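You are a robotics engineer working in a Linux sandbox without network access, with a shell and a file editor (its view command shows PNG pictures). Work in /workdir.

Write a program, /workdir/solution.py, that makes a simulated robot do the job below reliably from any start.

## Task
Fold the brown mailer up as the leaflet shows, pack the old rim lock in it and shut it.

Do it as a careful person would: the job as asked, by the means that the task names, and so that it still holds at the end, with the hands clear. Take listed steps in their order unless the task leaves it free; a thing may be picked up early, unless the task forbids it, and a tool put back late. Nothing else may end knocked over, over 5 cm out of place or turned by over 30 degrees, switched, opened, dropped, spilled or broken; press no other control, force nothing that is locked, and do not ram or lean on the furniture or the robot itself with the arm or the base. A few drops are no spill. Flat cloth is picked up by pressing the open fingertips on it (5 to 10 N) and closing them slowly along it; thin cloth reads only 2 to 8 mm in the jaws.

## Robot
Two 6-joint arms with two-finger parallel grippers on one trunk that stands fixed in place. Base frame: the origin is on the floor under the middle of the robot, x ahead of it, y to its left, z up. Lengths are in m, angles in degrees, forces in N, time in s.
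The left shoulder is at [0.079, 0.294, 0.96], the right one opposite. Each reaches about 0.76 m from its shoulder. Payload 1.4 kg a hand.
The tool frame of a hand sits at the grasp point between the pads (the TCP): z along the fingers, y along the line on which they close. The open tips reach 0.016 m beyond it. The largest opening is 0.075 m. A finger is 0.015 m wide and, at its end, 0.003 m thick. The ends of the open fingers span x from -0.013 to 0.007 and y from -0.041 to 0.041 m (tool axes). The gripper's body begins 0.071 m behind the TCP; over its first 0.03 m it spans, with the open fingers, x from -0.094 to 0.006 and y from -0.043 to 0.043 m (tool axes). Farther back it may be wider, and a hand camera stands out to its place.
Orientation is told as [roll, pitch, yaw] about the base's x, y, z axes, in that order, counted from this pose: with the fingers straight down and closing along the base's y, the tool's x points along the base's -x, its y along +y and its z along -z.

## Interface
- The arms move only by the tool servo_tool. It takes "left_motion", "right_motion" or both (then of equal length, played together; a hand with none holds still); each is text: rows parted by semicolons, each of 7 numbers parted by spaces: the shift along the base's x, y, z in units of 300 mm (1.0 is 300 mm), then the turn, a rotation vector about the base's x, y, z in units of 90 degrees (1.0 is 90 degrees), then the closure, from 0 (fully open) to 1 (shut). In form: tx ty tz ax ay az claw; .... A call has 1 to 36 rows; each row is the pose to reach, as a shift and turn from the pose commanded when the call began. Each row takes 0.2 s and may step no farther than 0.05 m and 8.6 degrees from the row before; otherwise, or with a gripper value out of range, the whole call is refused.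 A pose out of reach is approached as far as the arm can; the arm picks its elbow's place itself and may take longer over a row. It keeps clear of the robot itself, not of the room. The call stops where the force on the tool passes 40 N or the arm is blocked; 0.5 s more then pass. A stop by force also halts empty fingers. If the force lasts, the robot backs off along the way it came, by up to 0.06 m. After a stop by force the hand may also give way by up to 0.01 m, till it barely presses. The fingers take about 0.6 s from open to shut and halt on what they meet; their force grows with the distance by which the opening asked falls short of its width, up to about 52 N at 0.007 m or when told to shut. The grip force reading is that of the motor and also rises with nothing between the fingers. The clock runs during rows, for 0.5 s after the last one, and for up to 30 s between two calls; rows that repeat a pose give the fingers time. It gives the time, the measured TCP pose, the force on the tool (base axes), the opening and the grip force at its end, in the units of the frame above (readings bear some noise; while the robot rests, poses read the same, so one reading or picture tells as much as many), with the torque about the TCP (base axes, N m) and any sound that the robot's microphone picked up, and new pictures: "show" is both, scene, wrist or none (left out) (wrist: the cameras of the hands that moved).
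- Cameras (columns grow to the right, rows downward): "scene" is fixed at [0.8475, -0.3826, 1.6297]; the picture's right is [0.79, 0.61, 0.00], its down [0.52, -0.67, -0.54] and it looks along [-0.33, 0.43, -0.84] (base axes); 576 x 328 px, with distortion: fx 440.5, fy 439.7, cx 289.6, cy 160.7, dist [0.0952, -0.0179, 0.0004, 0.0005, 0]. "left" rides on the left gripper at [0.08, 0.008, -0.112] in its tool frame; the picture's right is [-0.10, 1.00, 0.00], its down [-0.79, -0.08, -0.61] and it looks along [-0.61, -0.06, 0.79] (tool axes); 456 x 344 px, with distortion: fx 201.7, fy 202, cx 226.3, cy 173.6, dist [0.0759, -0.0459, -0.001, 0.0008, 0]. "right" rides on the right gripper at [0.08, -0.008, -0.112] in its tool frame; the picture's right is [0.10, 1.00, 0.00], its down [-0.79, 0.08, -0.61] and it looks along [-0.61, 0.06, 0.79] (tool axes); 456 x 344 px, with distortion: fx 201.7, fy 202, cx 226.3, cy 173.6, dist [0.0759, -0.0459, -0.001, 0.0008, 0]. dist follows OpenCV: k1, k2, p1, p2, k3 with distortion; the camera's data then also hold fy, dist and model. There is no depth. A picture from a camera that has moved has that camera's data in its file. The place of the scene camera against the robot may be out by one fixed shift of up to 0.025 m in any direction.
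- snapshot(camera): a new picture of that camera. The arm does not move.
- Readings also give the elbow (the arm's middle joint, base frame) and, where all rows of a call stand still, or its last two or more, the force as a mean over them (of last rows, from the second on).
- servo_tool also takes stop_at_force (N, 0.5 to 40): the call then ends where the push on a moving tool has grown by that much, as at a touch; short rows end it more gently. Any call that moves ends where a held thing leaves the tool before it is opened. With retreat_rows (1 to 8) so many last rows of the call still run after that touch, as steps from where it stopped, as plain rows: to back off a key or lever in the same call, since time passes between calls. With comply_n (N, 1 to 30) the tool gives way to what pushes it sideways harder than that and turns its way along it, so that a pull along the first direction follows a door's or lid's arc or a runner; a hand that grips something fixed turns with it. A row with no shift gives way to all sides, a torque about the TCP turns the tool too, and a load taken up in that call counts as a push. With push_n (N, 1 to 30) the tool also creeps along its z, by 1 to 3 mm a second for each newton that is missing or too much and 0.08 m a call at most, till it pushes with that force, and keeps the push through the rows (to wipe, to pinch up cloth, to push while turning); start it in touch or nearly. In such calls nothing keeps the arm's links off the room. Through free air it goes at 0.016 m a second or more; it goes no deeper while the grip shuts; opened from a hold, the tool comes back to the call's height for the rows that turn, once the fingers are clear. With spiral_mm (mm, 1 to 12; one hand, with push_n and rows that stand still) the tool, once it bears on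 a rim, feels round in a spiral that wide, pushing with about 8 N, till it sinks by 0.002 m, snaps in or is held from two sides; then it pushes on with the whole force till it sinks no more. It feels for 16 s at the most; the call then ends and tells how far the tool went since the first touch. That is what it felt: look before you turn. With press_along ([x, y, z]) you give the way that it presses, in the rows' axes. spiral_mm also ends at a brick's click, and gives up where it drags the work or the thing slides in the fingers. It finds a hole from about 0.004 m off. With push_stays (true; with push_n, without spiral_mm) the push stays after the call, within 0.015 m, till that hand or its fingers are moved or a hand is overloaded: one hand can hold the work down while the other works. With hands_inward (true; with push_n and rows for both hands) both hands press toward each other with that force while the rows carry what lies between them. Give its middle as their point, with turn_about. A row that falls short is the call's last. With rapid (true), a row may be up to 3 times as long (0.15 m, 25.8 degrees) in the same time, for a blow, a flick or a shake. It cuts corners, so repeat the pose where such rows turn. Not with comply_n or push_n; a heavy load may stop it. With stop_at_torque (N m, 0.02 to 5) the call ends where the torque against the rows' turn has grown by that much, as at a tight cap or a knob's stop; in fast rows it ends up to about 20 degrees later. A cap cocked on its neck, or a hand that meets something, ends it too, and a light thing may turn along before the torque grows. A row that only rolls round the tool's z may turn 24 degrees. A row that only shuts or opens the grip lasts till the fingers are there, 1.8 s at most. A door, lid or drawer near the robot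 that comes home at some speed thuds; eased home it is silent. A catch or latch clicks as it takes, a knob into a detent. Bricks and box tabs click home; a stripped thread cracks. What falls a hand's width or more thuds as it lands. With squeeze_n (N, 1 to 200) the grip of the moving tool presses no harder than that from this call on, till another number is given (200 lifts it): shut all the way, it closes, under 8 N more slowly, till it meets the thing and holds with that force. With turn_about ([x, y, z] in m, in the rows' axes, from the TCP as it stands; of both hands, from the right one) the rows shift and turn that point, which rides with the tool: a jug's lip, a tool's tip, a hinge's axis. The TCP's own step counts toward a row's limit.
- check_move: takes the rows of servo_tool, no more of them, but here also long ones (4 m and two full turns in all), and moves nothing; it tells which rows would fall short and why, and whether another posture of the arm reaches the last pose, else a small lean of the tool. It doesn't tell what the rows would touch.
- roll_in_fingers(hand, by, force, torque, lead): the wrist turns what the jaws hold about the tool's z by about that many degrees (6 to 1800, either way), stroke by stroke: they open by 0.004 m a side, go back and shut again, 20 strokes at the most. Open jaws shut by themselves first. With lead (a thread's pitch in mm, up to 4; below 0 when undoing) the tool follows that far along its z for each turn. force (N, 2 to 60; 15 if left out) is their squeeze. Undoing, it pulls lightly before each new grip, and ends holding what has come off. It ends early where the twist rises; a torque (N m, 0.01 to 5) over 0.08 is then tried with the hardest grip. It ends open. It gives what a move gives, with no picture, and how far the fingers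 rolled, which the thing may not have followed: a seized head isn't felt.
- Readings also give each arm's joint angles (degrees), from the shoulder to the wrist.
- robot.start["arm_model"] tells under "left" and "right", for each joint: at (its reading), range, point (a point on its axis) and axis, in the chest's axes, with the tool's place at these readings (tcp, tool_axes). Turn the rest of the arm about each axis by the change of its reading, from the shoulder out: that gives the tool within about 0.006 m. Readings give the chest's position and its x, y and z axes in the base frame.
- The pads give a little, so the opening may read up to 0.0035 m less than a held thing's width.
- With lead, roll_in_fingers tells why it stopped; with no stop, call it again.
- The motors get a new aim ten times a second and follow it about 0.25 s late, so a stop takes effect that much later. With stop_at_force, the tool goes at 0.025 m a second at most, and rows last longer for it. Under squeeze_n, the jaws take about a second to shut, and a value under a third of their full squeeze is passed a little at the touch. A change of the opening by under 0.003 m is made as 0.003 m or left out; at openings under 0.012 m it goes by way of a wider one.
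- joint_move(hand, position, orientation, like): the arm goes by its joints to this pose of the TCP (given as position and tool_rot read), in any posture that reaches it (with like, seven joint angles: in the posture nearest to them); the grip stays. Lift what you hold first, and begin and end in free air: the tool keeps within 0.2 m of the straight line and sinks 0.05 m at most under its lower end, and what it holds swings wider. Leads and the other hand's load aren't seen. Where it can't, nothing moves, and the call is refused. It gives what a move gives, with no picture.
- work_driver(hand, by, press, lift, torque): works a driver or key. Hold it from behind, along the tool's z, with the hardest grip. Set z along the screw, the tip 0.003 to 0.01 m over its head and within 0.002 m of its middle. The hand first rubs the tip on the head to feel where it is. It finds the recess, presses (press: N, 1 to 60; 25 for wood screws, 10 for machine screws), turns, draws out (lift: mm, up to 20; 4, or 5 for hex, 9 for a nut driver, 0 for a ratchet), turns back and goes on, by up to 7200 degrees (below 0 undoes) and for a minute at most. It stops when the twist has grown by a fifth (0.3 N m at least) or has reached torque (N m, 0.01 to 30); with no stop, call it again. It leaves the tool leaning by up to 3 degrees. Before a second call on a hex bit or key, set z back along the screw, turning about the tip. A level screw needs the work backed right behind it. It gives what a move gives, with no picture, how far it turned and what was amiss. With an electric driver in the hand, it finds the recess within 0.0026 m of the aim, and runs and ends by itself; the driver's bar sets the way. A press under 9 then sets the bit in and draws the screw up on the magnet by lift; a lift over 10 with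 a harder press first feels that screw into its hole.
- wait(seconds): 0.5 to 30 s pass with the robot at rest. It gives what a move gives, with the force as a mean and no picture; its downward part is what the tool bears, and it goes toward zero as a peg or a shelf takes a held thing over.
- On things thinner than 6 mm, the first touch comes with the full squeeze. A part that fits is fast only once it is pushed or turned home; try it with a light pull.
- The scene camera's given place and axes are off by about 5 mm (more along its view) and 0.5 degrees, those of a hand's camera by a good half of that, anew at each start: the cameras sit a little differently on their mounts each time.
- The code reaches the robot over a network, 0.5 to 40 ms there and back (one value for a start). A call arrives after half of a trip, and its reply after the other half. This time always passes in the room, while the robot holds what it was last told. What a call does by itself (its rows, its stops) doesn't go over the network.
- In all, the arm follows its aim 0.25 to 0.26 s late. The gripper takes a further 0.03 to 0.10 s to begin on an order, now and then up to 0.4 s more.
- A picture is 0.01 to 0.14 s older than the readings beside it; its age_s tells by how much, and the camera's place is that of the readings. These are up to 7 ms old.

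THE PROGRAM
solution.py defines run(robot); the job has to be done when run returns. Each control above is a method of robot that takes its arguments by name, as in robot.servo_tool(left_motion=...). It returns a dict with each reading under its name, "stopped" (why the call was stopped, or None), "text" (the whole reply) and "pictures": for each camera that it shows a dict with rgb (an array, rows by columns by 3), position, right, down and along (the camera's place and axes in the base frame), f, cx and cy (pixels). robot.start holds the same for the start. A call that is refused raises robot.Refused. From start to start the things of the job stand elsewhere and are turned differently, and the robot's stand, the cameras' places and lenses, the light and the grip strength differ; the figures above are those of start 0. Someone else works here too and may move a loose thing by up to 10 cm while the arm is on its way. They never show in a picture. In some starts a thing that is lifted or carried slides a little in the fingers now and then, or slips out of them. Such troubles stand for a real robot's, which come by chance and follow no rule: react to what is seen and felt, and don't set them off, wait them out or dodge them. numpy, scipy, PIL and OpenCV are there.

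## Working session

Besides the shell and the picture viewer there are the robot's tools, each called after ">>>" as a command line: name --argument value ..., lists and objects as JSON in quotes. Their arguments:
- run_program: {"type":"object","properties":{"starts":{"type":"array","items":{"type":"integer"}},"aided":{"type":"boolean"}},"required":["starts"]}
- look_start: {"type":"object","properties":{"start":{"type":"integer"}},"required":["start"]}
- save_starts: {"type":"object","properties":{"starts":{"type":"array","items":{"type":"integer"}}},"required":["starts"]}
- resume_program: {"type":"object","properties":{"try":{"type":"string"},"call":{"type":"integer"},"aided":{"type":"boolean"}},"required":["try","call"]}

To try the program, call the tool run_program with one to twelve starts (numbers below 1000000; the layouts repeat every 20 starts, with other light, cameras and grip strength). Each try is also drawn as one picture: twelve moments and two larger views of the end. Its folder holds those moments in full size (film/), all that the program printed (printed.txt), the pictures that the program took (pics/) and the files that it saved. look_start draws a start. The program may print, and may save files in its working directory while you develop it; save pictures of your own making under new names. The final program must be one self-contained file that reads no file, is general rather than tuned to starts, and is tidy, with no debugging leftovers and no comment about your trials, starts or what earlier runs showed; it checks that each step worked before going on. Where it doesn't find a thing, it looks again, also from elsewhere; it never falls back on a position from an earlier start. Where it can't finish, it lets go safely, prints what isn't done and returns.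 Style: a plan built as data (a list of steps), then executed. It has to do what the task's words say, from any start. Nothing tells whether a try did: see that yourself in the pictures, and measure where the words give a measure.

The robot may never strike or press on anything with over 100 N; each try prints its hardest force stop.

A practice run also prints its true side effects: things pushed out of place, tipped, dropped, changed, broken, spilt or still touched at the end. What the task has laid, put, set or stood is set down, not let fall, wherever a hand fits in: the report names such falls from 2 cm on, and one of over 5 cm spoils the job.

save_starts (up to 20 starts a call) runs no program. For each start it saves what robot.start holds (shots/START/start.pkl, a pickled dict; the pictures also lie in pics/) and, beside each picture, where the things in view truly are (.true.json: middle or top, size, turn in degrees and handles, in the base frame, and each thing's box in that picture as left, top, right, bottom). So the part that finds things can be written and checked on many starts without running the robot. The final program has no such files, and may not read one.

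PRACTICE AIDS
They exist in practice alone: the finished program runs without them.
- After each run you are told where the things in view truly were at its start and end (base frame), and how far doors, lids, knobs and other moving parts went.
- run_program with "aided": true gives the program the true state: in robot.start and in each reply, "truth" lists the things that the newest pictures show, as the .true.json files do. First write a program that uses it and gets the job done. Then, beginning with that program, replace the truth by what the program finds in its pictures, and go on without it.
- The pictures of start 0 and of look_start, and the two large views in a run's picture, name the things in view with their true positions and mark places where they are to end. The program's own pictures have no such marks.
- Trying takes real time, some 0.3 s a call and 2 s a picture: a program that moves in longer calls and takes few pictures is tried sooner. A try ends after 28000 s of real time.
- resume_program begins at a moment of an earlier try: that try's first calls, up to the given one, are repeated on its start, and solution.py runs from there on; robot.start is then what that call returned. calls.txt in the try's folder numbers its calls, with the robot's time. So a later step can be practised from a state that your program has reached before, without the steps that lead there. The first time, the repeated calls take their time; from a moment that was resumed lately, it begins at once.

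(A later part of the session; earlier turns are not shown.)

```bash
cd /workdir && sed -n 318,412p src/job.py
```

```text
            self.arms.track({arm: [paths[arm][-1].but(insist=3)]}, within=4, lead=0.08)

    def carry(self, options, route, end):
        """Slides the mailer along a route; empty and held by a wall, it is lifted a little."""
        ways = {arm: option.ways[-1] for arm, option in options.items()}
        for arm, option in options.items():
            self.take(arm, option, [ways[arm].on(pose) for pose in route] + [option.ways[0].on(route[-1])])
        self.drag({arm: way.by(0, 0, 0 if way.push.any() or self.packed else 4) for arm, way in ways.items()},
                  route, LOCK_WEIGHT * self.packed)
        self.mailer.pose = end
        self.release(options)
        self.look(['base'] if 8 < self.mailer['back'] < 45 else [])

    def let_go(self):
        """Sets down what is carried, opens the hands and draws them clear, last the one that holds the mailer."""
        order = sorted(SIDE, key=lambda arm: arm in self.busy)
        self.mailer.bend(self.sprung)
        self.sprung, self.busy = {}, set()
        for arm in SIDE:
            self.arms.relax(arm)
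        with contextlib.suppress(Trouble):
            self.arms.go({arm: self.arms.aim[arm] for arm in SIDE})
        for arm in order:
            self.arms.relax(arm)
            way, width = self.arms.aim[arm], self.arms.width(arm)
            with contextlib.suppress(Trouble):
                if width - way.gap > 40:
                    way = way.but(at=(*way.at[:2], 6))
                    self.arms.go({arm: way}, step=10, stop_at_force=12)
            with contextlib.suppress(Trouble):
                if way.at[2] < 200:
                    self.arms.go({arm: self.arms.where(arm)})
                    self.arms.grip(arm, min(width + 25 * (width > 0.8), OPEN))
                    back = self.arms.aim[arm].by(*way.axes[:, 2] * -30)
                    self.arms.go({arm: [back, back.by(0, 0, 60)]}, step=15)
        for arm in SIDE:
            with contextlib.suppress(Trouble):
                self.perch(arm, unlike=[self.arms.aim[arm].joints(arm)][self.surveyed:])

    # choosing where to work

    def lock_reach(self, poses):
        return np.max([self.planner(lock=False).margins(arm, LOCK_GRASPS, poses) for arm in SIDE], (0, 1))

    def lock_goal(self):
        """The nearest place where a hand can take the lock, if possible by a way that is clear of the mailer."""
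        pose, (c, s) = self.lock.pose, cs(np.arange(0, 360, 15))
        shifts = np.concatenate([far * np.column_stack([c, s, 0 * c]) for far in np.arange(0.04, 0.3, 0.03)])
        spots = np.insert(np.linspace(pose, pose + shifts, 5)[1:, :, :2], 2, TABLE, -1)
        clear = np.clip(1000 * cKDTree(self.mailer.cloud()).query(spots)[0].min(0) - 75, -5, 0)
        score = np.minimum(self.lock_reach(pose + shifts), 35) + np.minimum(self.planner().inside(spots).min(0) - 70, 0)
        return pose + shifts[np.argmax(score + clear - 100 * np.linalg.norm(shifts, axis=1))]

    def station(self, steps):
        """Slides the mailer till a step of the first stage is within reach. Gives it, its arm and its options."""
        first = [step for step in steps if step.stage == steps[0].stage]
        for carries in range(10):
            ranks = [(step.rank(self, self.mailer.pose[None])[0], step) for step in first]
            rank, step = max(ranks, key=lambda pair: pair[0][0])
            if rank[1] >= min(ENOUGH, 14 - 2 * carries):
                side, i, j = rank[2:].astype(int)
                return step, list(SIDE)[side], step.work[i], step.hold[j] if step.hold else None
            self.carry(*self.trip(steps))
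        raise Trouble('no place to work within reach')

    def trip(self, steps):
        """The first leg of a trip to where the first of the steps, and many of the next, are within reach."""
        if not self.packed:
            self.spot_lock(self.eyes.views(), self.lock.pose, NEARBY)
        planner, step, flat = self.planner(), steps[0], steps[0].stage <= 2
        grasps = SLIDES if flat else HIGH_TOWS if self.packed else TOWS
        poses, cost, first_leg = planner.trips(self.mailer.pose, step.shape, grasps, 90 if flat else 180)
        some = np.flatnonzero(np.isfinite(cost))
        ranks = step.rank(self, poses[some])
        score = 2 * ranks[:, 0] - cost[some] - 3 * planner.toll(poses[some], step.shape)
        going = reached = ranks[:, 1] > ENOUGH
        if not reached.any() and self.crowded is None and not self.packed:
            self.crowded = True
            raise Trouble('the lock may be in the way')
        if not (ranks[:, 1] > -5).any():
            raise Trouble('no place to work within reach')
        for before, later in zip(steps, steps[1:7]):
            going = reached if later.stage > before.stage else going
            within = going.copy()
            if going.any():
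                within[going] = later.rank(self, poses[some[going]])[:, 1] > ENOUGH + 5
            score, reached = score + 12 * within, reached & within
        index, goal = some[score.argmax()], poses[some[score.argmax()]]
        if ranks[score.argmax(), 1] < ENOUGH + 6:
            near = goal + lattice(*[(-500 * size, 500 * size) for size in STEPS], count=5)
            goal = near[np.argmax(2 * step.rank(self, near)[:, 0] - 3 * planner.toll(near, step.shape))]
        return first_leg(index, goal)

    # the steps
```

```bash
cd /workdir && cat src/eye.py
```

```text
# ---------------------------------------------------------------- seeing

CAMERAS = ('left', 'right', 'scene')

# How far a camera may be out (six joints, the arm's shift and tilt, the mount's), for a whole start and for one picture.
ERRORS = {'hand': [0.4, 0.3, 0.4, 2.3, 1.4, 2.4] + [1.2, 1.8, 1.4, 0.2, 0.3, 0.01] + [2, 2.2, 3.3, 0.25, 0.25, 0.3],
          'scene': [1] * 12 + [15] * 3 + [0.6] * 3}
PLAY = {'hand': [0.08, 0.12, 0.12, 0.4, 0.35, 0.35] + [0.01] * 6 + [0.4] * 3 + [0.05] * 3,
        'scene': [1] * 12 + [0.3] * 3 + [0.02] * 3}
EACH, SHARED = 18, 54


def lattice(*ranges, count=4):
    return np.array(list(itertools.product(*(np.linspace(low, high, count) for low, high in ranges)))) / 1000


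def solids(arm, tcp, axes, gap):
    """Clouds of points whose hulls cover an arm: its links first, then its hand."""
    joints = forward(arm, inverse(arm, tcp, axes)[0])[2]
    links = [(joints[k:k + 2, None] + lattice(*[(-42, 42)] * 3, count=2)).reshape(-1, 3) for k in range(4)]
    parts = [lattice((-94, 8), (-62, 62), (-101, -69)), lattice((-85, 0), (-40, 40), (-215, -101))]
    parts += [np.vstack([lattice((-7, 8), (gap / 2 - 1, gap / 2 + 4), (17, 17)),
                         lattice((-94, 8), (gap / 2 - 1, gap / 2 + 27), (-71, -71))]) * (1, s, 1) for s in (1, -1)]
    return links + [tcp + part @ axes.T for part in [lattice((0, 110), (-22, 22), (-145, -97))] + parts]


def sample(layer, pixels, outside=np.nan):
    flat = np.nan_to_num(pixels, nan=-9).astype(np.float32).reshape(-1, 2)
    rows = np.vstack([flat, np.zeros((-len(flat) % 1000, 2), np.float32)]).reshape(-1, 1000, 2)
    return cv2.remap(layer, rows, None, cv2.INTER_LINEAR, borderValue=outside).ravel()[:len(flat)].reshape(pixels.shape[:-1])


def axes_of(picture):
    return Rotation.from_matrix(np.column_stack([picture['right'], picture['down'], picture['along']])).as_matrix()


class View:
    """One picture, where its camera stood, and what its pixels look like."""

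    def __init__(self, camera, picture, mount, errors):
        self.camera, self.picture, self.mount = camera, picture, mount
        self.kind, self.play = 'hand' if mount else 'scene', np.zeros(EACH)
        if mount:
            tool = axes_of(picture) @ mount[1].T
            q = inverse(camera, picture['position'] - tool @ mount[0], tool)[0]
            self.joints = q + sag(camera, q)
        self.stand = self.corrected(errors)
        rgb = cv2.GaussianBlur(picture['rgb'].astype(np.float32), (0, 0), 0.7)
        red, blue, self.light = rgb[..., 0], rgb[..., 2], rgb.max(-1)
        brown = (red - blue) / (red + blue + 30)
        cast = np.median(np.append(brown[(self.light > 70) & (brown < 0.17)], 0.06))
        self.warm = red * (1 - cast) - blue * (1 + cast)
        self.brown = np.clip((self.warm / (red + blue + 30) - 0.05) / 0.12, 0, 1)
        self.hidden = np.zeros(red.shape, np.uint8)

    def corrected(self, errors):
        """The camera's place and axes, given the errors of its arm and then those of its mount."""
        errors, place, axes = errors + self.play, np.array(self.picture['position']), axes_of(self.picture)
        if self.mount:
            tcp, tool = true_pose(self.camera, errors, self.joints)
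            place, axes = tcp + tool @ self.mount[0], tool @ self.mount[1]
        return place + axes @ errors[12:15] / 1000, axes @ turn(errors[15:])

    def project(self, points, stand=None):
        place, axes = stand or self.stand
        lens, local = self.picture, (points - place) @ axes
        flat = local[..., :2] / np.where(local[..., 2:] > 0.015, local[..., 2:], np.nan)
        (x, y), (k1, k2, p1, p2, k3) = np.moveaxis(flat, -1, 0), lens['dist']
        r = np.minimum(x * x + y * y, 2.2)
        scale = 1 + r * (k1 + r * (k2 + r * k3)) + 2 * (p1 * y + p2 * x)
        return np.stack([lens['f'] * (x * scale + p2 * r) + lens['cx'], lens['fy'] * (y * scale + p1 * r) + lens['cy']], -1)

    def hulls(self, clouds):
        mask = np.zeros_like(self.hidden)
        for pixels in map(self.project, clouds):
            pixels = np.clip(pixels[np.isfinite(pixels[:, 0])], -9999, 9999)
            if len(pixels) > 2:
                cv2.fillConvexPoly(mask, cv2.convexHull(pixels.round().astype(np.int32)), 1)
        return mask

    def outline(self, faces):
        mask = np.zeros_like(self.hidden)
        for pixels in map(self.project, faces):
            if np.isfinite(pixels).all():
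                cv2.fillPoly(mask, [(16 * np.clip(pixels, -9999, 9999)).round().astype(np.int32)], 1, shift=4)
        return mask

    def layer(self, look, screens=()):
        """How 'brown', 'grey', 'white', 'bright' or like 'iron' each pixel is, from 0 to 1; not a number where hidden.

        The lock's iron is told from a shadow by the bright specks on it."""
        hidden = self.hidden | cv2.dilate(self.outline(screens), np.ones((7, 7), np.uint8))
        layer = {'brown': self.brown, 'grey': 1 - self.brown, 'white': (self.shade() + 0.3) / 0.8 * (1 - self.brown),
                 'bright': self.shade() / 4 + 0.75}.get(look)
        if look == 'iron':
            solid = cv2.morphologyEx(self.shade(), cv2.MORPH_OPEN, cv2.getStructuringElement(cv2.MORPH_ELLIPSE, (11, 11)))
            specks = np.clip(self.shade() - solid - 0.3, 0, 0.4) * (solid < -0.4) * (hidden == 0)
            layer = -solid / 1.7 * np.minimum(200 * cv2.GaussianBlur(specks, (0, 0), 11), 1)
        return np.where(hidden, np.nan, np.clip(layer, 0, 1)).astype(np.float32)

    def shade(self):
        """The logarithm of each pixel's brightness against that of the table."""
        usual = np.median(np.append(self.light[(self.brown < 0.3) & (self.hidden == 0) & (self.light > 60)], 110))
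        return np.log((self.light + 5) / (usual + 5)).astype(np.float32)

    def evidence(self, edge, leaflet, target):
        """For each pixel, the area in square mm that speaks for card being there (above 0) or against it."""
        (place, axes), lens = self.stand, self.picture
        y, x = np.indices(self.hidden.shape)
        rays = np.dstack([(x - lens['cx']) / lens['f'], (y - lens['cy']) / lens['fy'], np.ones(x.shape)]) @ axes.T
        spots = place[:2] + rays[..., :2] * (TABLE - place[2]) / np.minimum(rays[..., 2:], -0.05)
        plain = (np.abs(spots @ edge[:2] - edge[2] - 0.3) < 0.29) & (self.outline(leaflet.shown()) == 0)
        weights = np.where(self.brown > 0.5, plain, -1.0 * (self.shade() > -0.7)) * (self.hidden == 0)
        return (weights * (1000 * math.dist(place, target) / lens['f']) ** 2).astype(np.float32)

    def silhouette(self, rims, faces):
        """The edge points that should show against the background: their indices, pixels and outward normals."""
        at, along, out, off = np.moveaxis(self.project(rims), 1, 0)
        normal = (along - at)[:, ::-1] * (1, -1)
        normal /= np.linalg.norm(normal, axis=1, keepdims=True) + 1e-9
        normal *= np.sign(((out - at) * normal).sum(1, keepdims=True))
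        at = at + normal * np.abs(((off - at) * normal).sum(1, keepdims=True)) * CARD / 2
        probes = at[:, None] + normal[:, None] * [[-3], [2], [4]]
        covered, hidden = (sample(mask.astype(np.float32), probes, 1) for mask in (self.outline(faces), self.hidden))
        shown = np.flatnonzero((covered[:, 1:].max(1) < 0.3) & (covered[:, 0] > 0.5) & (hidden.max(1) < 0.1))
        return shown, at[shown], normal[shown]

    def shift(self, at, normal, most=36):
        """The shift in pixels that lays these edge points best onto the card's outline."""
        steps, layer = np.arange(-most, most + 1, 3), self.layer('brown')
        shifts = np.stack(np.meshgrid(steps, steps), -1).reshape(-1, 1, 2)
        contrast = sample(layer, at + shifts - 4 * normal) - sample(layer, at + shifts + 4 * normal)
        return shifts[np.argmax(np.nansum(contrast, 1) - 0.02 * np.abs(shifts).sum((1, 2)))]

    def edges(self, at, normal, reach):
        """How far along each normal the card ends, in pixels; not a number where it is not seen to."""
        steps = np.arange(-reach - 2.5, reach + 2.6, 0.5)
        line = at[:, None] + normal[:, None] * steps[:, None]
        warm, brown, steps = sample(self.warm, line), sample(self.layer('brown'), line), steps[5:-5]
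        drop = np.nan_to_num(np.maximum(warm[:, 3:-7] - warm[:, 7:-3], 0) * (brown[:, :-10] - brown[:, 10:] > 0.55))
        peak = steps[np.argmax(drop * (1 - 0.5 * (steps / reach) ** 2), 1)]
        weight = drop ** 3 * (np.abs(steps - peak[:, None]) < 1.6)
        return np.where(weight.any(1), weight @ steps / (weight.sum(1) + 1e-9), np.nan)


def contrast(layers, pairs, poses, look):
    """For each pose, by how much the inner points of the pairs stand out from the outer ones, on average.

    In brightness a step counts either way."""
    total, count, most = np.zeros(len(poses)), np.zeros(len(poses)), {'iron': 0.3, 'bright': 0.12}.get(look, 1)
    for (view, layer), first in itertools.product(layers, range(0, len(poses), 2000)):
        some = slice(first, first + 2000)
        values = sample(layer, view.project(placed(pairs.reshape(-1, 3), poses[some])))
        steps = np.clip(values[:, ::2] - values[:, 1::2], -most, most) / most
        total[some] += np.nansum(np.abs(steps) if look == 'bright' else steps, 1)
        count[some] += np.isfinite(steps).sum(1)
    return total / (count + len(pairs) / 2)


def search(views, look, thing, centre, spans, step, allowed=None, screens=()):
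    """The pose within `spans` of `centre` where a thing's outline fits the pictures best, and how well."""
    layers, size = [(view, view.layer(look, screens)) for view in views], np.abs(thing.pairs(0)[..., :2]).max()
    steps, finest = np.array([step, step, np.degrees(1.3 * step / size)]), 1.3 if look == 'bright' else 4
    while True:
        lines = [np.linspace(-span, span, 2 * math.ceil(span / one) + 1) for span, one in zip(spans, steps)]
        poses = centre + np.stack(np.meshgrid(*lines), -1).reshape(-1, 3)
        poses = poses[allowed(poses)] if allowed and allowed(poses).any() else poses
        scores = contrast(layers, thing.pairs(max(900 * steps[0], finest), 3 if len(poses) > 3000 else 1), poses, look)
        centre, spans, steps = poses[scores.argmax()], 1.2 * steps, steps / 2.5
        if steps[0] < 0.0008:
            return centre, scores.max()


def cover(views, look, thing, screens=()):
    """For each picture that shows enough of a thing, how much its silhouette has its look."""
    values = [view.layer(look, screens)[view.outline(thing.shown()) > 0] for view in views]
    return [np.nanmean(some) for some in values if np.isfinite(some).sum() > max(60, len(some) / 3)]


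def bare(views, poses):
    """Whether the grey of the table is seen all round each of these poses."""
    points = placed(lattice((-100, 100), (-80, 80), (0, 0), count=3)[::3] + (0, 0, TABLE), poses)
    votes = np.nansum([sample(view.layer('grey'), view.project(points)) - 0.6 for view in views], 0)
    return (votes >= 0).all(1) & ((votes > 0).sum(1) > 6)


def agreement(maps, thing):
    """The area of card in the thing's silhouettes, less the area there that is plainly not card."""
    faces = thing.shown()
    return sum(float(cv2.sumElems(weights * view.outline(faces))[0]) for view, weights in maps)


def scan(maps, thing, names, angles):
    """Sets creases to the one angle that agrees best with the pictures, favouring the angles that they have."""
    usual, tries = thing.state, []
    for change in [{}] + [dict.fromkeys(names, angle) for angle in angles]:
        thing.state = usual.copy()
        thing.bend(change)
        tries.append((agreement(maps, thing) - 5 * np.abs(thing.state - usual).max(), thing.state))
    thing.state = max(tries, key=lambda entry: entry[0])[1]


def table_edge(views, mailer):
    """The table's edge between the robot and the mailer, as its inward normal and its offset.

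    It is the line where the grey begins, with nothing but grey behind it."""
    layers = [(view, np.where(view.shade() > -0.9, view.layer('grey', mailer.shown()), np.nan)) for view in views]
    near, behind = mailer.pose[:2], lattice((30, 150), (-300, 350), (0, 0), count=8)[::8] + (0, 0, TABLE)
    angle, gap = np.degrees(np.arctan2(near[1], near[0])), 0.13
    for turns, gaps, inset in ((80, 0.17, 0.012), (5, 0.016, 0.005), (1, 0.004, 0.003)):
        grid = np.meshgrid(angle + turns * np.linspace(-1, 1, 41), gap + gaps * np.linspace(-1, 1, 29))
        angles, gaps = np.reshape(grid, (2, -1))
        lines = np.column_stack([near - gaps[:, None] * np.transpose(cs(angles)), angles])
        pairs = np.array([[(s * inset, along, TABLE) for s in (1, -1)] for along in np.linspace(-0.3, 0.35, 60)])
        grey = np.hstack([sample(layer, view.project(placed(behind, lines))) for view, layer in layers])
        floor = np.nansum(1 - grey, 1) / (np.isfinite(grey).sum(1) + 5)
        best = np.argmax(contrast(layers, pairs, lines, 'grey') - 100 * inset * floor)
        angle, gap = angles[best], gaps[best]
    return np.array([*cs(angle), near @ cs(angle) - gap])


class Eyes:
    """Takes pictures and fits the mailer to them, along with the errors of the arms and of the cameras."""

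    def __init__(self, arms):
        self.arms, self.errors, self.mounts = arms, np.tile(np.r_[USUAL, np.zeros(6)], (3, 1)), {}
        self.sureness = np.diag(np.ravel([ERRORS['hand'], ERRORS['hand'], ERRORS['scene']]) ** -2.0)
        self.lesson = self.errors, self.sureness
        for arm in SIDE:
            (tcp, axes), picture = arms.reading(arm), arms.robot.start['pictures'][arm]
            self.mounts[arm] = axes.T @ (picture['position'] - tcp), axes.T @ axes_of(picture)

    def view(self, camera):
        picture = self.arms.robot.snapshot(camera=camera)['pictures'][camera]
        view = View(camera, picture, self.mounts.get(camera), self.errors[CAMERAS.index(camera)])
        clouds = [lattice((-60, 155), (-430, 430), (803, 857), count=6)]
        for arm in SIDE:
            if arm != camera:
                clouds += solids(arm, *self.arms.pose(arm), self.arms.width(arm))
            else:
                tool = view.stand[1] @ view.mount[1].T
                clouds += solids(arm, view.stand[0] - tool @ view.mount[0], tool, self.arms.width(arm))[5:]
        view.hidden = cv2.dilate(view.hulls(clouds), np.ones((9, 9), np.uint8))
        return view

    def views(self):
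        return [self.view(camera) for camera in CAMERAS]

    def fit(self, views, thing, doubt, reaches=(12, 9, 6, 4, 3, 3), rough=False):
        """Refines the thing's state, each part by about its `doubt`. Tells how many edge points agree with it."""
        size, prior = len(thing.state), np.r_[thing.state, self.errors.ravel(), np.zeros(EACH * len(views))]
        shared = slice(size, size + SHARED)
        sureness = np.diag(np.r_[doubt, np.ones(SHARED), np.ravel([PLAY[view.kind] for view in views])] ** -2.0)
        sureness[shared, shared] = self.sureness
        guess = prior + np.r_[np.zeros(size + SHARED), np.ravel([view.play for view in views])]
        for reach in reaches:
            rows = self.linearise(views, thing, guess, reach, rough and reach == reaches[0])
            slopes, misses = (np.concatenate(parts) for parts in zip(*rows))
            slopes, misses, step = slopes[np.isfinite(misses)], misses[np.isfinite(misses)], np.zeros(len(guess))
            for scale in (reach, reach / 2, reach / 4, reach / 4):
                weighted = slopes.T / (1 + ((misses - slopes @ step) / scale) ** 2) / max(reach / 2.5, 1.5) ** 2
                total = weighted @ slopes + sureness
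                step = np.linalg.solve(total, weighted @ misses + sureness @ (prior - guess))
            guess = guess + step
        thing.state = guess[:size]
        self.lesson = guess[shared].reshape(3, EACH), np.linalg.inv(np.linalg.inv(total)[shared, shared])
        return (np.abs(misses - slopes @ step) < 1.5).sum()

    def learn(self):
        """Keeps what the last fit has shown of the errors."""
        self.errors, self.sureness = self.lesson
        self.arms.errors.update(zip(SIDE, self.errors))

    def linearise(self, views, thing, guess, reach, rough):
        """For each view: how its edge points move with each unknown, and how far they are from the card's edge."""
        size, rows = len(thing.state), []
        rims, faces = np.concatenate(thing.parts(thing.rims, guess[:size])), thing.parts(thing.faces, guess[:size])
        centres = [some[:, 0] for some in thing.rims]
        nudged = np.array([np.concatenate(thing.parts(centres, guess[:size] + nudge)) for nudge in 0.1 * np.eye(size)])
        for k, view in enumerate(views):
            shared, own = size + EACH * CAMERAS.index(view.camera), size + SHARED + EACH * k
            errors, view.play = guess[shared:shared + EACH], guess[own:own + EACH]
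            view.stand = view.corrected(errors)
            shown, at, normal = view.silhouette(rims, faces)
            slopes, misses = np.zeros((len(shown), len(guess))), np.zeros(0)
            if len(shown):
                moved = [*view.project(nudged[:, shown])] + [view.project(rims[shown, 0], view.corrected(errors + nudge))
                                                            for nudge in 0.1 * np.eye(EACH)]
                moved = np.nan_to_num(((moved - view.project(rims[shown, 0])) * normal).sum(-1).T) / 0.1
                slopes[:, :size] = moved[:, :size]
                slopes[:, shared:shared + EACH] = slopes[:, own:own + EACH] = moved[:, size:]
                shift = view.shift(at, normal) if rough else np.zeros(2)
                misses = view.edges(at + shift, normal, reach) + (normal * shift).sum(1)
            rows.append((slopes, misses))
        return rows
```

```bash
cd /workdir && cat src/dbg.py oo.sh o.sh tr.sh off.py; ls runs | tail -20
```

```text
import pickle, os, time, traceback
TN={'front':'front wall','back':'back wall','lid':'lid','tuck':'tuck flap'}
for sd in SIDE: TN.update({sd+' '+a:sd+' '+b for a,b in (('front ear','front ear'),('back ear','back ear'),('outer','outer wall'),('top','wall top'),('inner','inner wall'),('wing','lid wing'))})
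AB={k:({'base':'tilt'}.get(k,k[:2]) if ' ' not in k else ''.join(w[0] for w in k.split())) for k in list(TN)+['base']}
class Spy:
    def __init__(s,robot,n=0): s.r=robot; s.n=n; s.start=robot.start; s.Refused=robot.Refused; s.T={}; s.t=0; s.note(robot.start)
    def note(s,r):
        s.now={t['name'].replace('brown mailer ',''):t for t in r.get('truth',[])}; s.T.update(s.now); s.t=r.get('time',s.t)
    def __getattr__(s,name):
        def f(**k):
            s.n+=1; r=getattr(s.r,name)(**k); s.note(r); return r
        return f
def fv(x): return '('+' '.join('%.0f'%y for y in np.round(x)+0)+')'
def out(*a,f='out.txt'): print(*a,file=open(f,'a'))
def patch(J):
    R=J.robot; A=J.arms; J.log=[]
    def tp():
        m=R.T.get('brown mailer'); return np.array([*m['centre'][:2],m['yaw']]) if m else J.mailer.pose
    def ta():
        a={k:R.now[n]['now'] for k,n in TN.items() if n in R.now and 'now' in R.now[n]}
        if 'brown mailer' in R.now: a['base']=R.now['brown mailer'].get('tilt',0)
        return a
    def both_out(*a): out(*a); out(*a,f='trace.txt')
    J.out=both_out; prev={}
    send=A.send
    def send2(o,l,k):
        try: return send(o,l,k)
        finally:
            p=tp(); M=spin(2,-p[2]); c=np.array([*p[:2]*1000,0]); a=ta(); ch={k:v for k,v in a.items() if abs(v-prev.get(k,0))>=2}; prev.update(ch)
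            s='  %d t%.0f box%s'%(R.n,R.t,fv(p*[1000,1000,1]))
            for h in o:
                w=A.where(h); s+=' |%s%s e%s w%.0f'%(h[0],fv(M@(w.at-c)),fv(M@(w.at-A.aim[h].at)),A.width(h))
            lk=R.now.get('old rim lock')
            if lk and math.dist(lk['centre'],prev.get('lk',(0,0,0)))>.004: prev['lk']=lk['centre']; both_out('    %d lock at'%R.n,fv(np.array(lk['centre'])*1000),lk['yaw'])
            s+=' '+' '.join('%s=%.0f'%(AB[k],v) for k,v in ch.items()); out(s,f='trace.txt')
            for line in A.last['text'].split('\n'):
                if 'heard' in line or 'stopped' in line: both_out('    %d'%R.n,line[:90])
                elif 'out of reach' in line: both_out('    %d'%R.n,line.replace('hand out of reach, approached as far as the arm can','')[:90],*[fv(A.last[h+'_joint angles']) for h in SIDE])
    A.send=send2
    go=A.go
    def go2(paths,**k):
        paths={h:[w] if isinstance(w,Way) else list(w) for h,w in paths.items()}
        if not FINE or k.get('step',30)>20: return go(paths,**k)
        for i in range(max(map(len,paths.values()))): go({h:w[min(i,len(w)-1)] for h,w in paths.items()},**k)
    A.go=go2
    def wrap_(name,after):
        fn=getattr(J,name)
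        def g(*a,**k):
            r=fn(*a,**k); after(r,*a,**k); return r
        setattr(J,name,g)
    view=J.eyes.view; seen=[]
    def view2(c):
        v=view(c); v.call=R.n; seen.append(v); return v
    J.eyes.view=view2
    def shot(views,tag):
        ims=[]
        for v in views:
            im=np.clip((v.picture['rgb']/255.)**.8*255,0,255).astype(np.uint8); im[v.hidden>0]=im[v.hidden>0]*[.8,.8,.8]+[0,0,30]
            for t,c in zip((J.mailer,J.lock,J.leaflet),((0,255,0),(0,255,255),(255,0,255))):
                for f in t.shown():
                    p=v.project(f)
                    if np.isfinite(p).all(): cv2.polylines(im,[(16*p.clip(-9999,9999)).astype(np.int32)],True,c,1,cv2.LINE_AA,4)
            ims.append(cv2.copyMakeBorder(im,0,344-im.shape[0],0,0,0))
        os.makedirs('looks',exist_ok=True); cv2.imwrite('looks/%04d%s.jpg'%(R.n,tag),np.hstack(ims)[...,::-1])
    look=J.look
    def look2(*a,**k):
        rec=dict(before=J.mailer.state.copy(),errors=J.eyes.errors.copy(),sureness=J.eyes.sureness.copy(),a=[list(x) for x in a],k=k,last={k:v for k,v in A.last.items() if k not in('pictures','text')},edge=J.edge,leaflet=J.leaflet.state.copy(),lock=J.lock.state.copy()); del seen[:]
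        try: return look(*a,**k)
        finally:
            p=tp(); e=J.mailer.pose-p; an=ta(); rec.update(after=J.mailer.state.copy(),calls=[(v.camera,v.call) for v in seen],true=p,angles=an); J.log.append(rec); shot(seen,'')
            bad=' '.join('%s %.0f/%.0f'%(AB[k],J.mailer[k],v) for k,v in an.items() if abs(J.mailer[k]-v)>8)
            err=np.r_[(spin(2,-p[2])@e)[:2]*1000,wrap(e[2])]; line='   look %d err%s cov%.2f %s'%(R.n,fv(err),np.median(cover(seen,'brown',J.mailer) or [1]),bad)
            (both_out if bad or abs(err).max()>4.5 else lambda x:out(x,f='trace.txt'))(line)
    J.look=look2
    def lock_err(r,views,*a):
        t=R.T.get('old rim lock'); shot(views[-3:],'L')
        both_out('   lock %d %s cov%.2f'%(R.n,r,max(cover(views,'iron',J.lock,J.leaflet.shown()+J.mailer.shown()[1:]),default=0)),fv(np.r_[(J.lock.pose[:2]-t['centre'][:2])*1000,(J.lock.pose[2]-t['yaw']+90)%180-90]) if t else '')
    wrap_('spot_lock',lock_err); wrap_('stroke',lambda r,*a:out('   stroke miss %.0f'%r,f='trace.txt'))
    wrap_('carry',lambda r,o,route,end:both_out(' carried %s %d to%s miss%s'%('+'.join(h+fv(x.ways[-1].at) for h,x in o.items()),len(route),fv(end*[1000,1000,1]),fv(np.r_[(tp()-end)[:2]*1000,wrap(tp()[2]-end[2])]))))
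    wrap_('station',lambda r,steps:both_out(' > %s: %s m%.0f opt %d/%s'%(r[0].name,r[1],r[0].rank(J,J.mailer.pose[None])[0,1],r[0].work.index(r[2]),r[3] and r[0].hold.index(r[3]))))
    wrap_('survey',lambda r:both_out('survey t%.0f'%R.t,J.edge.round(3),J.leaflet.pose.round(2),'\n',J.eyes.errors.round(1).tolist()))
    def seat():
        m,l=R.T['brown mailer'],R.T['old rim lock']; return fv((spin(2,-m['yaw'])@(np.array(l['centre'])-m['centre']))*1000)+'%.0f'%wrap(l['yaw']-m['yaw'])
    wrap_('shift_lock',lambda r,arm,put,shift:both_out('  shifted by %.0f'%shift)); J.seat=seat
    att=J.attempt
    def att2(plan,steps,again):
        pickle.dump(dict(n=R.n,arms={k:getattr(A,k) for k in('errors','heading','command','clicks','adrift')},aim={h:a.__dict__ for h,a in A.aim.items()},eyes={k:getattr(J.eyes,k) for k in('errors','sureness','mounts')},things=[t.state for t in(J.mailer,J.lock,J.leaflet)],edge=J.edge,packed=J.packed,crowded=J.crowded,stage=J.stage,doubted=[PLAN.index(k) for k in J.doubted],played={PLAN.index(k):v for k,v in J.played.items()},dislike={(i,j):J.dislike[o] for i,p in enumerate(PLAN) for j,o in enumerate(p.work) if J.dislike[o]},start=R.start,T=R.T),open('m%d.pkl'%R.n,'wb'))
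        both_out('MARK %d t%.0f stage %d'%(R.n,R.t,steps[0].stage)); J.packed and steps[0].stage in(8,10) and both_out('  seat',seat()); pickle.dump(J.log,open('log.pkl','wb'))
        J.count=getattr(J,'count',0)+1
        if R.t>LIMIT or steps[0].stage>UPTO or J.count>COUNT: raise KeyboardInterrupt
        try: att(plan,steps,again)
        except Trouble as e: both_out('TROUBLE %d'%R.n,e); raise
    J.attempt=att2
def run(robot):
    spy=Spy(robot); d=None
    for f in STATES:
        x=pickle.load(open(f,'rb'))
        if np.allclose(x['start']['chest position'],robot.start['chest position'],atol=1) and len(STATES)==1: d=x
    if d: spy.start=dict(robot.start,pictures=d['start']['pictures']); spy.n=d['n']; spy.T={**d['T'],**spy.T}
    J=Job(spy); t0=time.time()
    if d:
        J.arms.__dict__.update(d['arms']); J.arms.aim={h:Way(**a) for h,a in d['aim'].items()}; J.eyes.__dict__.update(d['eyes']); J.edge=d['edge']; J.packed=d['packed']; J.crowded=d.get('crowded'); J.surveyed=True
        J.stage=d.get('stage',int(os.environ.get('X',STAGE))); J.doubted={PLAN[k] for k in d.get('doubted',[])}; J.played.update({PLAN[k]:v for k,v in d.get('played',{}).items()}); J.dislike.update({PLAN[i].work[j]:v for (i,j),v in d.get('dislike',{}).items()})
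        for t,st in zip((J.mailer,J.lock,J.leaflet),d['things']): t.state=st
    patch(J)
    try:
        J.work_off(PLAN)
    except Trouble as e: J.out('TROUBLE',e)
    except KeyboardInterrupt: pass
    except Exception: J.out('\n'.join(traceback.format_exc().split('\n')[-8:]))
    pickle.dump(J.log,open('log.pkl','wb'))
    J.out('END t%.0f real%.0f'%(spy.t,time.time()-t0),[s.name for s in PLAN if not s.is_done(J)][:2],' '.join('%s%.0f'%(AB[k],spy.T[n]['now']) for k,n in TN.items() if n in spy.T and 'now' in spy.T[n] and abs(spy.T[n]['now']-90)>6))
bash o.sh $1 ${2:-80} | sed 's/c \(left\|right\)([^;]*to(/c(/g; s/ miss([^)]*)//g; s/seat ([^;]*; //g; s/[0-9]* click; //g; s/: \(l\|r\)[a-z]* m/ \1/g; s/left \(back\|front\|wall\|wing\)/L\1/g; s/right \(back\|front\|wall\|wing\)/R\1/g; s/ ear//g; s/ the l[a-z]*//g; s/[0-9]* stopped in row[^;]*; *the[^;]*; TROUBLE/TROUBLE/g'; python st.py $1 | sed 's/s[12] max0 end[0-9]* //g; s/ [0-9]*:[0-6]\b//g'
# short log of a run: o.sh NNN
for d in runs/$1*; do echo "== $d"; grep -v "^MARK\|^   lock .* True\|^ \[\[\|^survey\|^   look\|lock at" $d/out.txt | cut -c1-${2:-150} | sed 's/the commanded pose is now the measured one//; s/^ > //; s/^ carried/c/; s/ opt / /; s/^ *//; s/heard: //; s/fold the //; s/ in:/:/; s/roll the //; s/raise the //; s/ side wall over/ wall/; s/break the back //' | tr '\n' ';' | sed 's/;/; /g'; echo; done
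# tr.sh run from to [grep]
awk -v a=$2 -v b=$3 '/^  [0-9]+ t/ && $1>=a && $1<=b' runs/$1*/trace.txt | grep -e "${4:-.}" | sed 's/ t[0-9]* box/ /; s/^  //' | awk '{b=$2 $3 $4; if(b==p){$2="";$3="";$4=""}; p=b; print}' | tr -s ' ' | cut -c1-150
import glob,pickle,re,sys,types,numpy as np,time
import solution as S
from solution import *
def load(f):
    d=pickle.load(open(f,'rb')); R=types.SimpleNamespace(start=d['start']); J=Job(R)
    J.arms.__dict__.update(d['arms']); J.arms.aim={h:Way(**a) for h,a in d['aim'].items()}; J.eyes.__dict__.update(d['eyes']); J.edge=d['edge']; J.packed=d['packed']; J.crowded=False; J.surveyed=True; J.stage=d['stage']
    for t,st in zip((J.mailer,J.lock,J.leaflet),d['things']): t.state=st
    return J
def marks(stage,pat=('09[6-9]*','10*','1[1-9]*')):
    seen={}
    for d in sorted(sum((glob.glob('runs/'+p) for p in pat),[])):
        try: t=open(d+'/out.txt').read()
        except: continue
        m=re.search(r'MARK (\d+) t\d+ stage %d\n'%stage,t)
        if m: seen[int(d.split('start')[1])%20]=d+'/m%s.pkl'%m.group(1)
    return dict(sorted(seen.items()))
104_start309
104_start316
104_start318
105_start309
105_start316
106_start309
107_start407
107_start409
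107_start412
107_start413
107_start416
107_start417
108_start400
108_start401
108_start403
108_start405
108_start408
108_start410
108_start415
108_start418
```

```bash
cd /workdir && cat runs/108_start401/out.txt | cut -c1-170 | tail -90
```

```text
   lock 156 True cov0.72 (-5 -1 2)
    160 lock at (602 352 827) -3.0
    161 lock at (721 312 831) -6.0
    164 lock at (720 310 826) -6.0
    165 lock at (718 309 821) -6.0
    166 lock at (719 309 750) -6.0
   lock 171 False cov0.69 (-6 2 2)
   lock 171 True cov0.53 (-454 -152 -1)
MARK 172 t267 stage 3
   lock 178 False cov0.60 (-454 -152 -1)
 carried left(25 -54 15) 14 to(522 211 2) miss(1 -1 0)
   lock 197 False cov0.06 (-454 -152 -1)
 carried left(25 -54 15) 1 to(522 208 2) miss(2 -1 0)
   lock 216 False cov0.05 (-454 -152 -1)
 carried left(-25 -54 15) 1 to(523 211 2) miss(1 -5 -1)
   lock 235 False cov0.05 (-454 -152 -1)
 carried left(-25 -54 15) 1 to(523 217 9) miss(5 -5 -1)
   lock 254 False cov0.04 (-454 -152 -1)
 carried left(-25 -54 15) 1 to(526 211 1) miss(-1 -1 0)
   lock 273 False cov0.03 (-454 -152 -1)
 carried left(25 -54 15) 1 to(524 210 1) miss(1 0 0)
   lock 292 False cov0.11 (-454 -152 -1)
 carried left(25 -54 15) 1 to(523 208 1) miss(2 -1 0)
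   lock 311 False cov0.09 (-454 -152 -1)
 carried left(-25 -54 15) 1 to(524 212 1) miss(2 -4 0)
 > raise the back wall: left m-1 opt 18/36
MARK 380 t569 stage 4
   lock 383 False cov0.00 (-454 -152 -1)
 carried left(-25 -54 15) 14 to(452 230 -90) miss(0 -2 0)
 > fold the right front ear in: right m25 opt 0/9
MARK 427 t642 stage 4
 > fold the right back ear in: right m25 opt 5/0
MARK 470 t700 stage 4
 > fold the left front ear in: left m14 opt 0/8
MARK 495 t744 stage 4
 > fold the left back ear in: left m15 opt 5/8
MARK 536 t800 stage 5
 > roll the right side wall over: right m25 opt 2/10
    556 heard: click
MARK 574 t858 stage 5
 > roll the left side wall over: left m18 opt 3/8
    594 heard: click
MARK 608 t910 stage 7
   lock 614 False cov0.02 (-454 -152 -1)
   lock 614 True cov0.53 (-6 0 2)
   lock 617 True cov0.54 (-5 0 2)
 carried left(25 -54 15) 19 to(341 254 93) miss(2 4 0)
 > pack the lock: left m25 opt 9/8
   lock 639 True cov0.66 (-7 0 2)
    643 lock at (721 309 826) -8.0
    644 lock at (337 250 828) -85.0
    649 lock at (341 250 829) -85.0
    650 lock at (345 250 758) -85.0
    651 lock at (345 250 753) -85.0
MARK 659 t975 stage 8
  seat (-8 -1 12)-178
 > fold the right wing in: left m18 opt 0/7
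MARK 693 t1023 stage 8
  seat (-8 -6 12)-178
 > fold the left wing in: right m17 opt 4/11
   look 735 err(-1 0 0) cov0.98 lw 72/89
MARK 735 t1078 stage 8
  seat (-8 -5 12)-178
   look 738 err(0 0 0) cov0.98 lw 72/89
 > fold the left wing in: right m15 opt 0/0
   look 743 err(-1 0 0) cov0.98 lw 72/89
   look 751 err(-1 1 0) cov0.98 lw 72/89
   look 781 err(0 1 1) cov0.97 lw 72/89
MARK 781 t1138 stage 8
  seat (-8 -6 12)-178
   look 784 err(0 0 1) cov0.97 lw 71/89
 > fold the left wing in: right m15 opt 1/0
   look 788 err(0 1 0) cov0.97 lw 72/89
   look 796 err(0 1 0) cov0.97 lw 72/89
   look 825 err(0 0 0) cov0.97 lw 72/90
MARK 825 t1191 stage 8
  seat (-9 -7 12)-178
   look 828 err(0 0 0) cov0.97 lw 71/90
 > fold the left wing in: right m19 opt 4/11
   look 832 err(0 0 1) cov0.97 lw 73/90
   look 840 err(-1 0 0) cov0.96 lw 72/90
   look 871 err(0 0 0) cov0.98 lw 72/90
MARK 871 t1248 stage 8
  seat (-9 -7 12)-178
   look 874 err(0 0 0) cov0.98 lw 72/90
 > fold the left wing in: right m15 opt 0/0
   look 879 err(-1 0 0) cov0.97 lw 73/90
   look 887 err(-1 1 0) cov0.98 lw 73/90
   look 917 err(0 0 0) cov0.97 lw 72/90
END t1309 real2495 ['fold the left wing in', 'fold the tuck flap'] li-8 tu0
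```

```bash
cd /workdir && ls runs/108_start401/looks | tail -30 | tr '\n' ' '; cat src/card.py
```

```text
0608.jpg 0614L.jpg 0617L.jpg 0622.jpg 0635.jpg 0639L.jpg 0647.jpg 0659.jpg 0663.jpg 0671.jpg 0693.jpg 0697.jpg 0705.jpg 0735.jpg 0738.jpg 0743.jpg 0751.jpg 0781.jpg 0784.jpg 0788.jpg 0796.jpg 0825.jpg 0828.jpg 0832.jpg 0840.jpg 0871.jpg 0874.jpg 0879.jpg 0887.jpg 0917.jpg 

# ---------------------------------------------------------------- the things, in mm: u along the mailer, v toward its lid

CARD = 2.9
FRONT, BACK, END = -49.5, 49.5, 88.2
HINGE = np.array([0, BACK, 49.5])
HALVES = {'left': -1, 'right': 1}


def both(*half):
    return list(half) + [(-u, v) for u, v in half[::-1]]


def blank():
    """Each panel's parent, a point on its crease, the crease's direction, and its outline when flat."""
    panels = {
        'base': (None, (0, BACK), (-1, 0), both((END, FRONT), (END, BACK))),
        'front': ('base', (0, FRONT), (-1, 0), both((85, FRONT), (85, -97), (10, -97), (7, -90), (2, -87))),
        'back': ('base', (0, BACK), (1, 0), both((85, BACK), (85, 97.6))),
        'lid': ('back', (0, 97.6), (1, 0), both((77, 97.6), (77, 193.1))),
        'tuck': ('lid', (0, 193.1), (1, 0), both((73, 193.1), (73, 216), (70, 226), (63, 233), (53, 236))),
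    }
    ear = [(85, 52.5), (127, 52.5), (131, 56), (131, 80), (106, 95), (85, 96.5)]
    for half, s in HALVES.items():
        for name, parent, u, corners in (
                ('front ear', 'front', 85, [(u, -v) for u, v in ear]),
                ('back ear', 'back', 85, ear),
                ('outer', 'base', END, [(END, -50.5), (136.4, -50.5), (136.4, 50.5), (END, 50.5)]),
                ('top', half + ' outer', 136.4, [(136.4, -47), (143, -47), (143, 47), (136.4, 47)]),
                ('inner', half + ' top', 143, [(143, -46.5), (190, -44.5), (190, -9), (193, -8), (193, 8), (190, 9),
                                               (190, 44.5), (143, 46.5)]),
                ('wing', 'lid', 77, [(77, 100), (86, 101.5), (96, 110), (106, 124), (116, 142), (116, 173), (77, 187)])):
            panels[f'{half} {name}'] = (parent, (s * u, 0), (0, -s), [(s * a, b) for a, b in corners])
    return panels


LOCK_SIZE, LOCK_WEIGHT, LEAFLET_SIZE = (0.105, 0.056, 0.02), 4.0, (0.43, 0.2, 0.27, 65)
LOCK = {'bottom': (None, (0, 0), (1, 0), both((46.5, -27), (46.5, 27))),
        'side': ('bottom', (0, 27), (1, 0), both((46.5, 27), (46.5, 45))),
        'top': ('side', (0, 45), (1, 0), both((46.5, 45), (46.5, 99)))}
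LEAFLET = {'face': (None, (0, -96), (1, 0), both((210, -96), (210, 201)))}


def rim(corners, step):
    """For points along an outline: the point, and 1 mm from it along the outline, outward and off the panel."""
    corners = np.column_stack([corners, np.zeros(len(corners))])
    sense, points = np.sign(cv2.contourArea(corners[:, :2].astype(np.float32), oriented=True)), []
    for a, b in zip(corners, np.roll(corners, -1, 0)):
        count, along = round(math.dist(a, b) / step), unit(b - a)
        points += [a + (b - a) * (k + 0.5) / count + [(0, 0, 0), along, sense * np.cross(along, (0, 0, 1)), (0, 0, 1)]
                   for k in range(count)]
    return np.array(points)


def spread(corners, step):
    """Points over a panel and along its outline, about `step` apart."""
    corners = np.array(corners, np.float32)
    ranges = [np.arange(low + step / 2, high, step) for low, high in zip(corners.min(0), corners.max(0))]
    points = [p for p in itertools.product(*ranges) if cv2.pointPolygonTest(corners, p, False) > 0]
    for a, b in zip(corners, np.roll(corners, -1, 0)):
        points += list(np.linspace(a, b, 1 + int(math.dist(a, b) / step), endpoint=False))
    return np.column_stack([points, np.zeros(len(points))])


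class Thing:
    """Flat panels joined by creases. Its state is x and y in mm, the yaw, and the angle of each crease."""

    def __init__(self, panels, **angles):
        self.panels, self.slot = panels, {name: k + 3 for k, name in enumerate(panels)}
        self.state = np.array([0, 0, 0] + [angles.get(name, 0) for name in panels], float)
        self.rims, self.dots, self.faces = ([make(panel[3], step) for panel in panels.values()]
                                            for make, step in ((rim, 8), (spread, 30), (spread, 999)))

    def __getitem__(self, name):
        return self.state[self.slot[name]]

    def __setitem__(self, name, angle):
        self.state[self.slot[name]] = angle

    def bend(self, angles):
        for name, angle in angles.items():
            self[name] = angle

    @property
    def pose(self):
        return self.state[:3] / (1000, 1000, 1)

    @pose.setter
    def pose(self, pose):
        self.state[:3] = np.multiply(pose, (1000, 1000, 1))

    def parts(self, points, state):
        """Points given panel by panel on the flat, as they lie in the base frame in this state."""
        turns = turn([np.multiply((*panel[2], 0), angle) for panel, angle in zip(self.panels.values(), state[3:])])
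        frames, parts = {None: (spin(2, state[2]), np.array([*state[:2], 1000 * TABLE + CARD / 2]))}, []
        for (name, (parent, point, _, _)), own, some in zip(self.panels.items(), turns, points):
            (m, shift), point = frames[parent], np.array([*point, 0.0])
            m, shift = frames[name] = m @ own, shift + m @ (point - own @ point)
            parts.append((some @ m.T + shift) / 1000)
        return parts

    def shown(self):
        return self.parts(self.faces, self.state)

    def cloud(self):
        return np.concatenate(self.parts(self.dots, self.state))

    def own_cloud(self):
        return np.concatenate(self.parts(self.dots, np.r_[0, 0, 0, self.state[3:]]))

    def pairs(self, inset, every=1):
        """Points just inside and just outside of each edge, in the thing's own frame."""
        points = np.concatenate(self.parts(self.rims, np.r_[0, 0, 0, self.state[3:]]))[::every]
        return points[:, :1] + (points[:, 2:3] - points[:, :1]) * [[-inset], [inset]]
```

View /workdir/runs/108_start401/looks/0735.jpg

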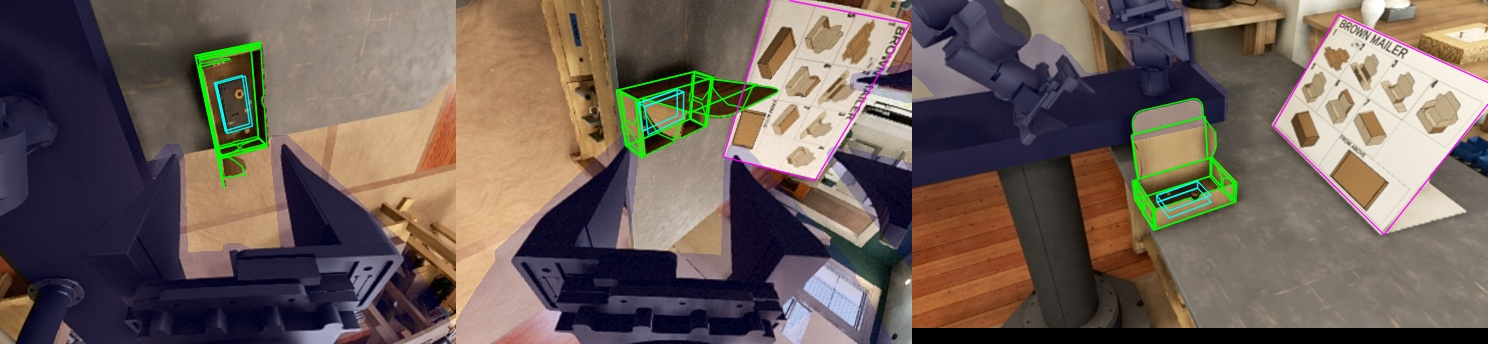

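View /workdir/runs/108_start401/looks/0171L.jpg

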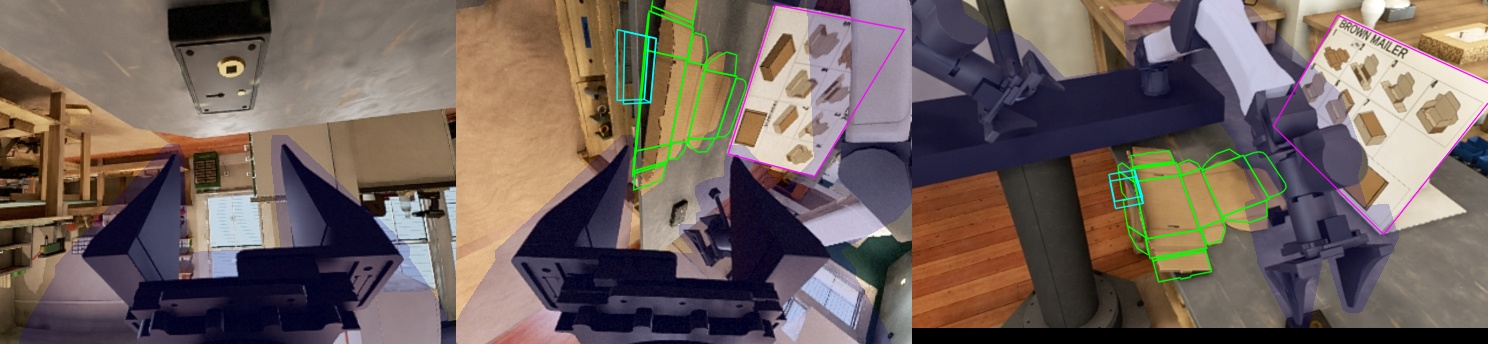

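```bash
cd /workdir && grep -h "^   lock [0-9]* \(False\|True\)" runs/09[0-9]*/out.txt runs/10*/out.txt | python -c "
import sys,re,numpy as np
rows=[]
for l in sys.stdin:
    m=re.match(r'\s+lock \d+ (\w+) cov([\d.]+) \((-?\d+) (-?\d+) (-?\d+)\)',l)
    if m: rows.append((m[1]=='True',float(m[2]),np.hypot(int(m[3]),int(m[4])),abs(int(m[5]))))
r=np.array(rows); print(len(r))
for t in (1,0):
  for good in (1,0):
    s=r[(r[:,0]==t)&((r[:,2]<25)==good)]
    print('found',t,'near',good,len(s),np.sort(s[:,1]).round(2) if len(s)<60 else np.percentile(s[:,1],[0,5,25,50,95]))
"; grep -H "^   lock [0-9]* False" runs/09[0-9]*/out.txt runs/10*/out.txt | cut -c1-100 | head -60
```

```text
710
found 1 near 1 687 [0.39 0.55 0.6  0.65 0.86]
found 1 near 0 1 [0.53]
found 0 near 1 12 [0.   0.   0.55 0.57 0.67 0.67 0.67 0.67 0.67 0.69 0.78 0.81]
found 0 near 0 10 [0.   0.02 0.03 0.04 0.05 0.05 0.06 0.09 0.11 0.6 ]
runs/091_start69/out.txt:   lock 26 False cov0.67 (17 1 1)
runs/091_start69/out.txt:   lock 408 False cov0.00 (14 1 1)
runs/091_start69/out.txt:   lock 539 False cov0.78 (14 1 1)
runs/096_start69/out.txt:   lock 26 False cov0.67 (17 1 1)
runs/097_start60/out.txt:   lock 578 False cov0.57 (3 4 0)
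runs/098_start72/out.txt:   lock 156 False cov0.00 (3 3 0)
runs/107_start413/out.txt:   lock 84 False cov0.81 (-3 3 -1)
runs/108_start400/out.txt:   lock 155 False cov0.55 (-1 5 0)
runs/108_start401/out.txt:   lock 134 False cov0.67 (-7 -2 -1)
runs/108_start401/out.txt:   lock 146 False cov0.67 (-7 -2 -1)
runs/108_start401/out.txt:   lock 146 False cov0.67 (-7 -2 -1)
runs/108_start401/out.txt:   lock 171 False cov0.69 (-6 2 2)
runs/108_start401/out.txt:   lock 178 False cov0.60 (-454 -152 -1)
runs/108_start401/out.txt:   lock 197 False cov0.06 (-454 -152 -1)
runs/108_start401/out.txt:   lock 216 False cov0.05 (-454 -152 -1)
runs/108_start401/out.txt:   lock 235 False cov0.05 (-454 -152 -1)
runs/108_start401/out.txt:   lock 254 False cov0.04 (-454 -152 -1)
runs/108_start401/out.txt:   lock 273 False cov0.03 (-454 -152 -1)
runs/108_start401/out.txt:   lock 292 False cov0.11 (-454 -152 -1)
runs/108_start401/out.txt:   lock 311 False cov0.09 (-454 -152 -1)
runs/108_start401/out.txt:   lock 383 False cov0.00 (-454 -152 -1)
runs/108_start401/out.txt:   lock 614 False cov0.02 (-454 -152 -1)
```

```bash
cd /workdir && ls -t *.py *.sh | head -50 | tr '\n' ' '; echo; ls runs/108_start401 | head -40 | tr '\n' ' '; ls runs/108_start401/pics | sed -n 1,12p | tr '\n' ' '; cat runs/108_start401/pics/$(ls runs/108_start401/pics | grep json | sed -n 10p) | head -c 900; echo; sed -n 168,173p runs/108_start401/calls.txt | cut -c1-300; du -sh runs; df -h . | tail -1
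```

```text
oo.sh st.py solution.py c_.py off.py a_.py probe.py mont.py b_.py cal7.py cal6.py cal5.py cal4.py cal3.py cal2.py cal.py ears.py b.sh backs.py rolls.py kin3.py w.py first.py edgeset.py trayset.py kin.py lockset.py locks.py lib.py tr.sh o.sh ed.py e1.py t12.py t11.py u7.py u6.py u5.py u4.py u2.py u3.py fb.py fitb.py k3.py kall.sh k2.py u1.py film.py feas.py geo.py 
calls.txt film film.png log.pkl looks m0.pkl m131.pkl m143.pkl m172.pkl m23.pkl m380.pkl m427.pkl m470.pkl m495.pkl m536.pkl m574.pkl m608.pkl m65.pkl m659.pkl m693.pkl m735.pkl m781.pkl m825.pkl m871.pkl m90.pkl out.txt pics printed.txt solution.py trace.txt 000_left.json 000_left.png 000_right.json 000_right.png 000_scene.json 000_scene.png 001_left.json 001_left.png 002_right.json 002_right.png 003_scene.json 003_scene.png {"position": [0.0904, 0.5101, 0.9909], "right": [0.5239, 0.8511, 0.0349], "down": [0.2947, -0.2195, 0.9301], "along": [0.7992, -0.477, -0.3658], "f": 201.7, "cx": 226.3, "cy": 173.6, "fy": 202.0, "dist": [0.0759, -0.0459, -0.001, 0.0008, 0], "model": "radial", "age_s": 0.114}
168 262.5 s servo_tool
169 262.5 s snapshot
170 262.5 s snapshot
171 262.5 s snapshot
172 267.3 s servo_tool
173 267.4 s snapshot
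11G	runs
/dev/vda        252G   13G   69G  16% /
```

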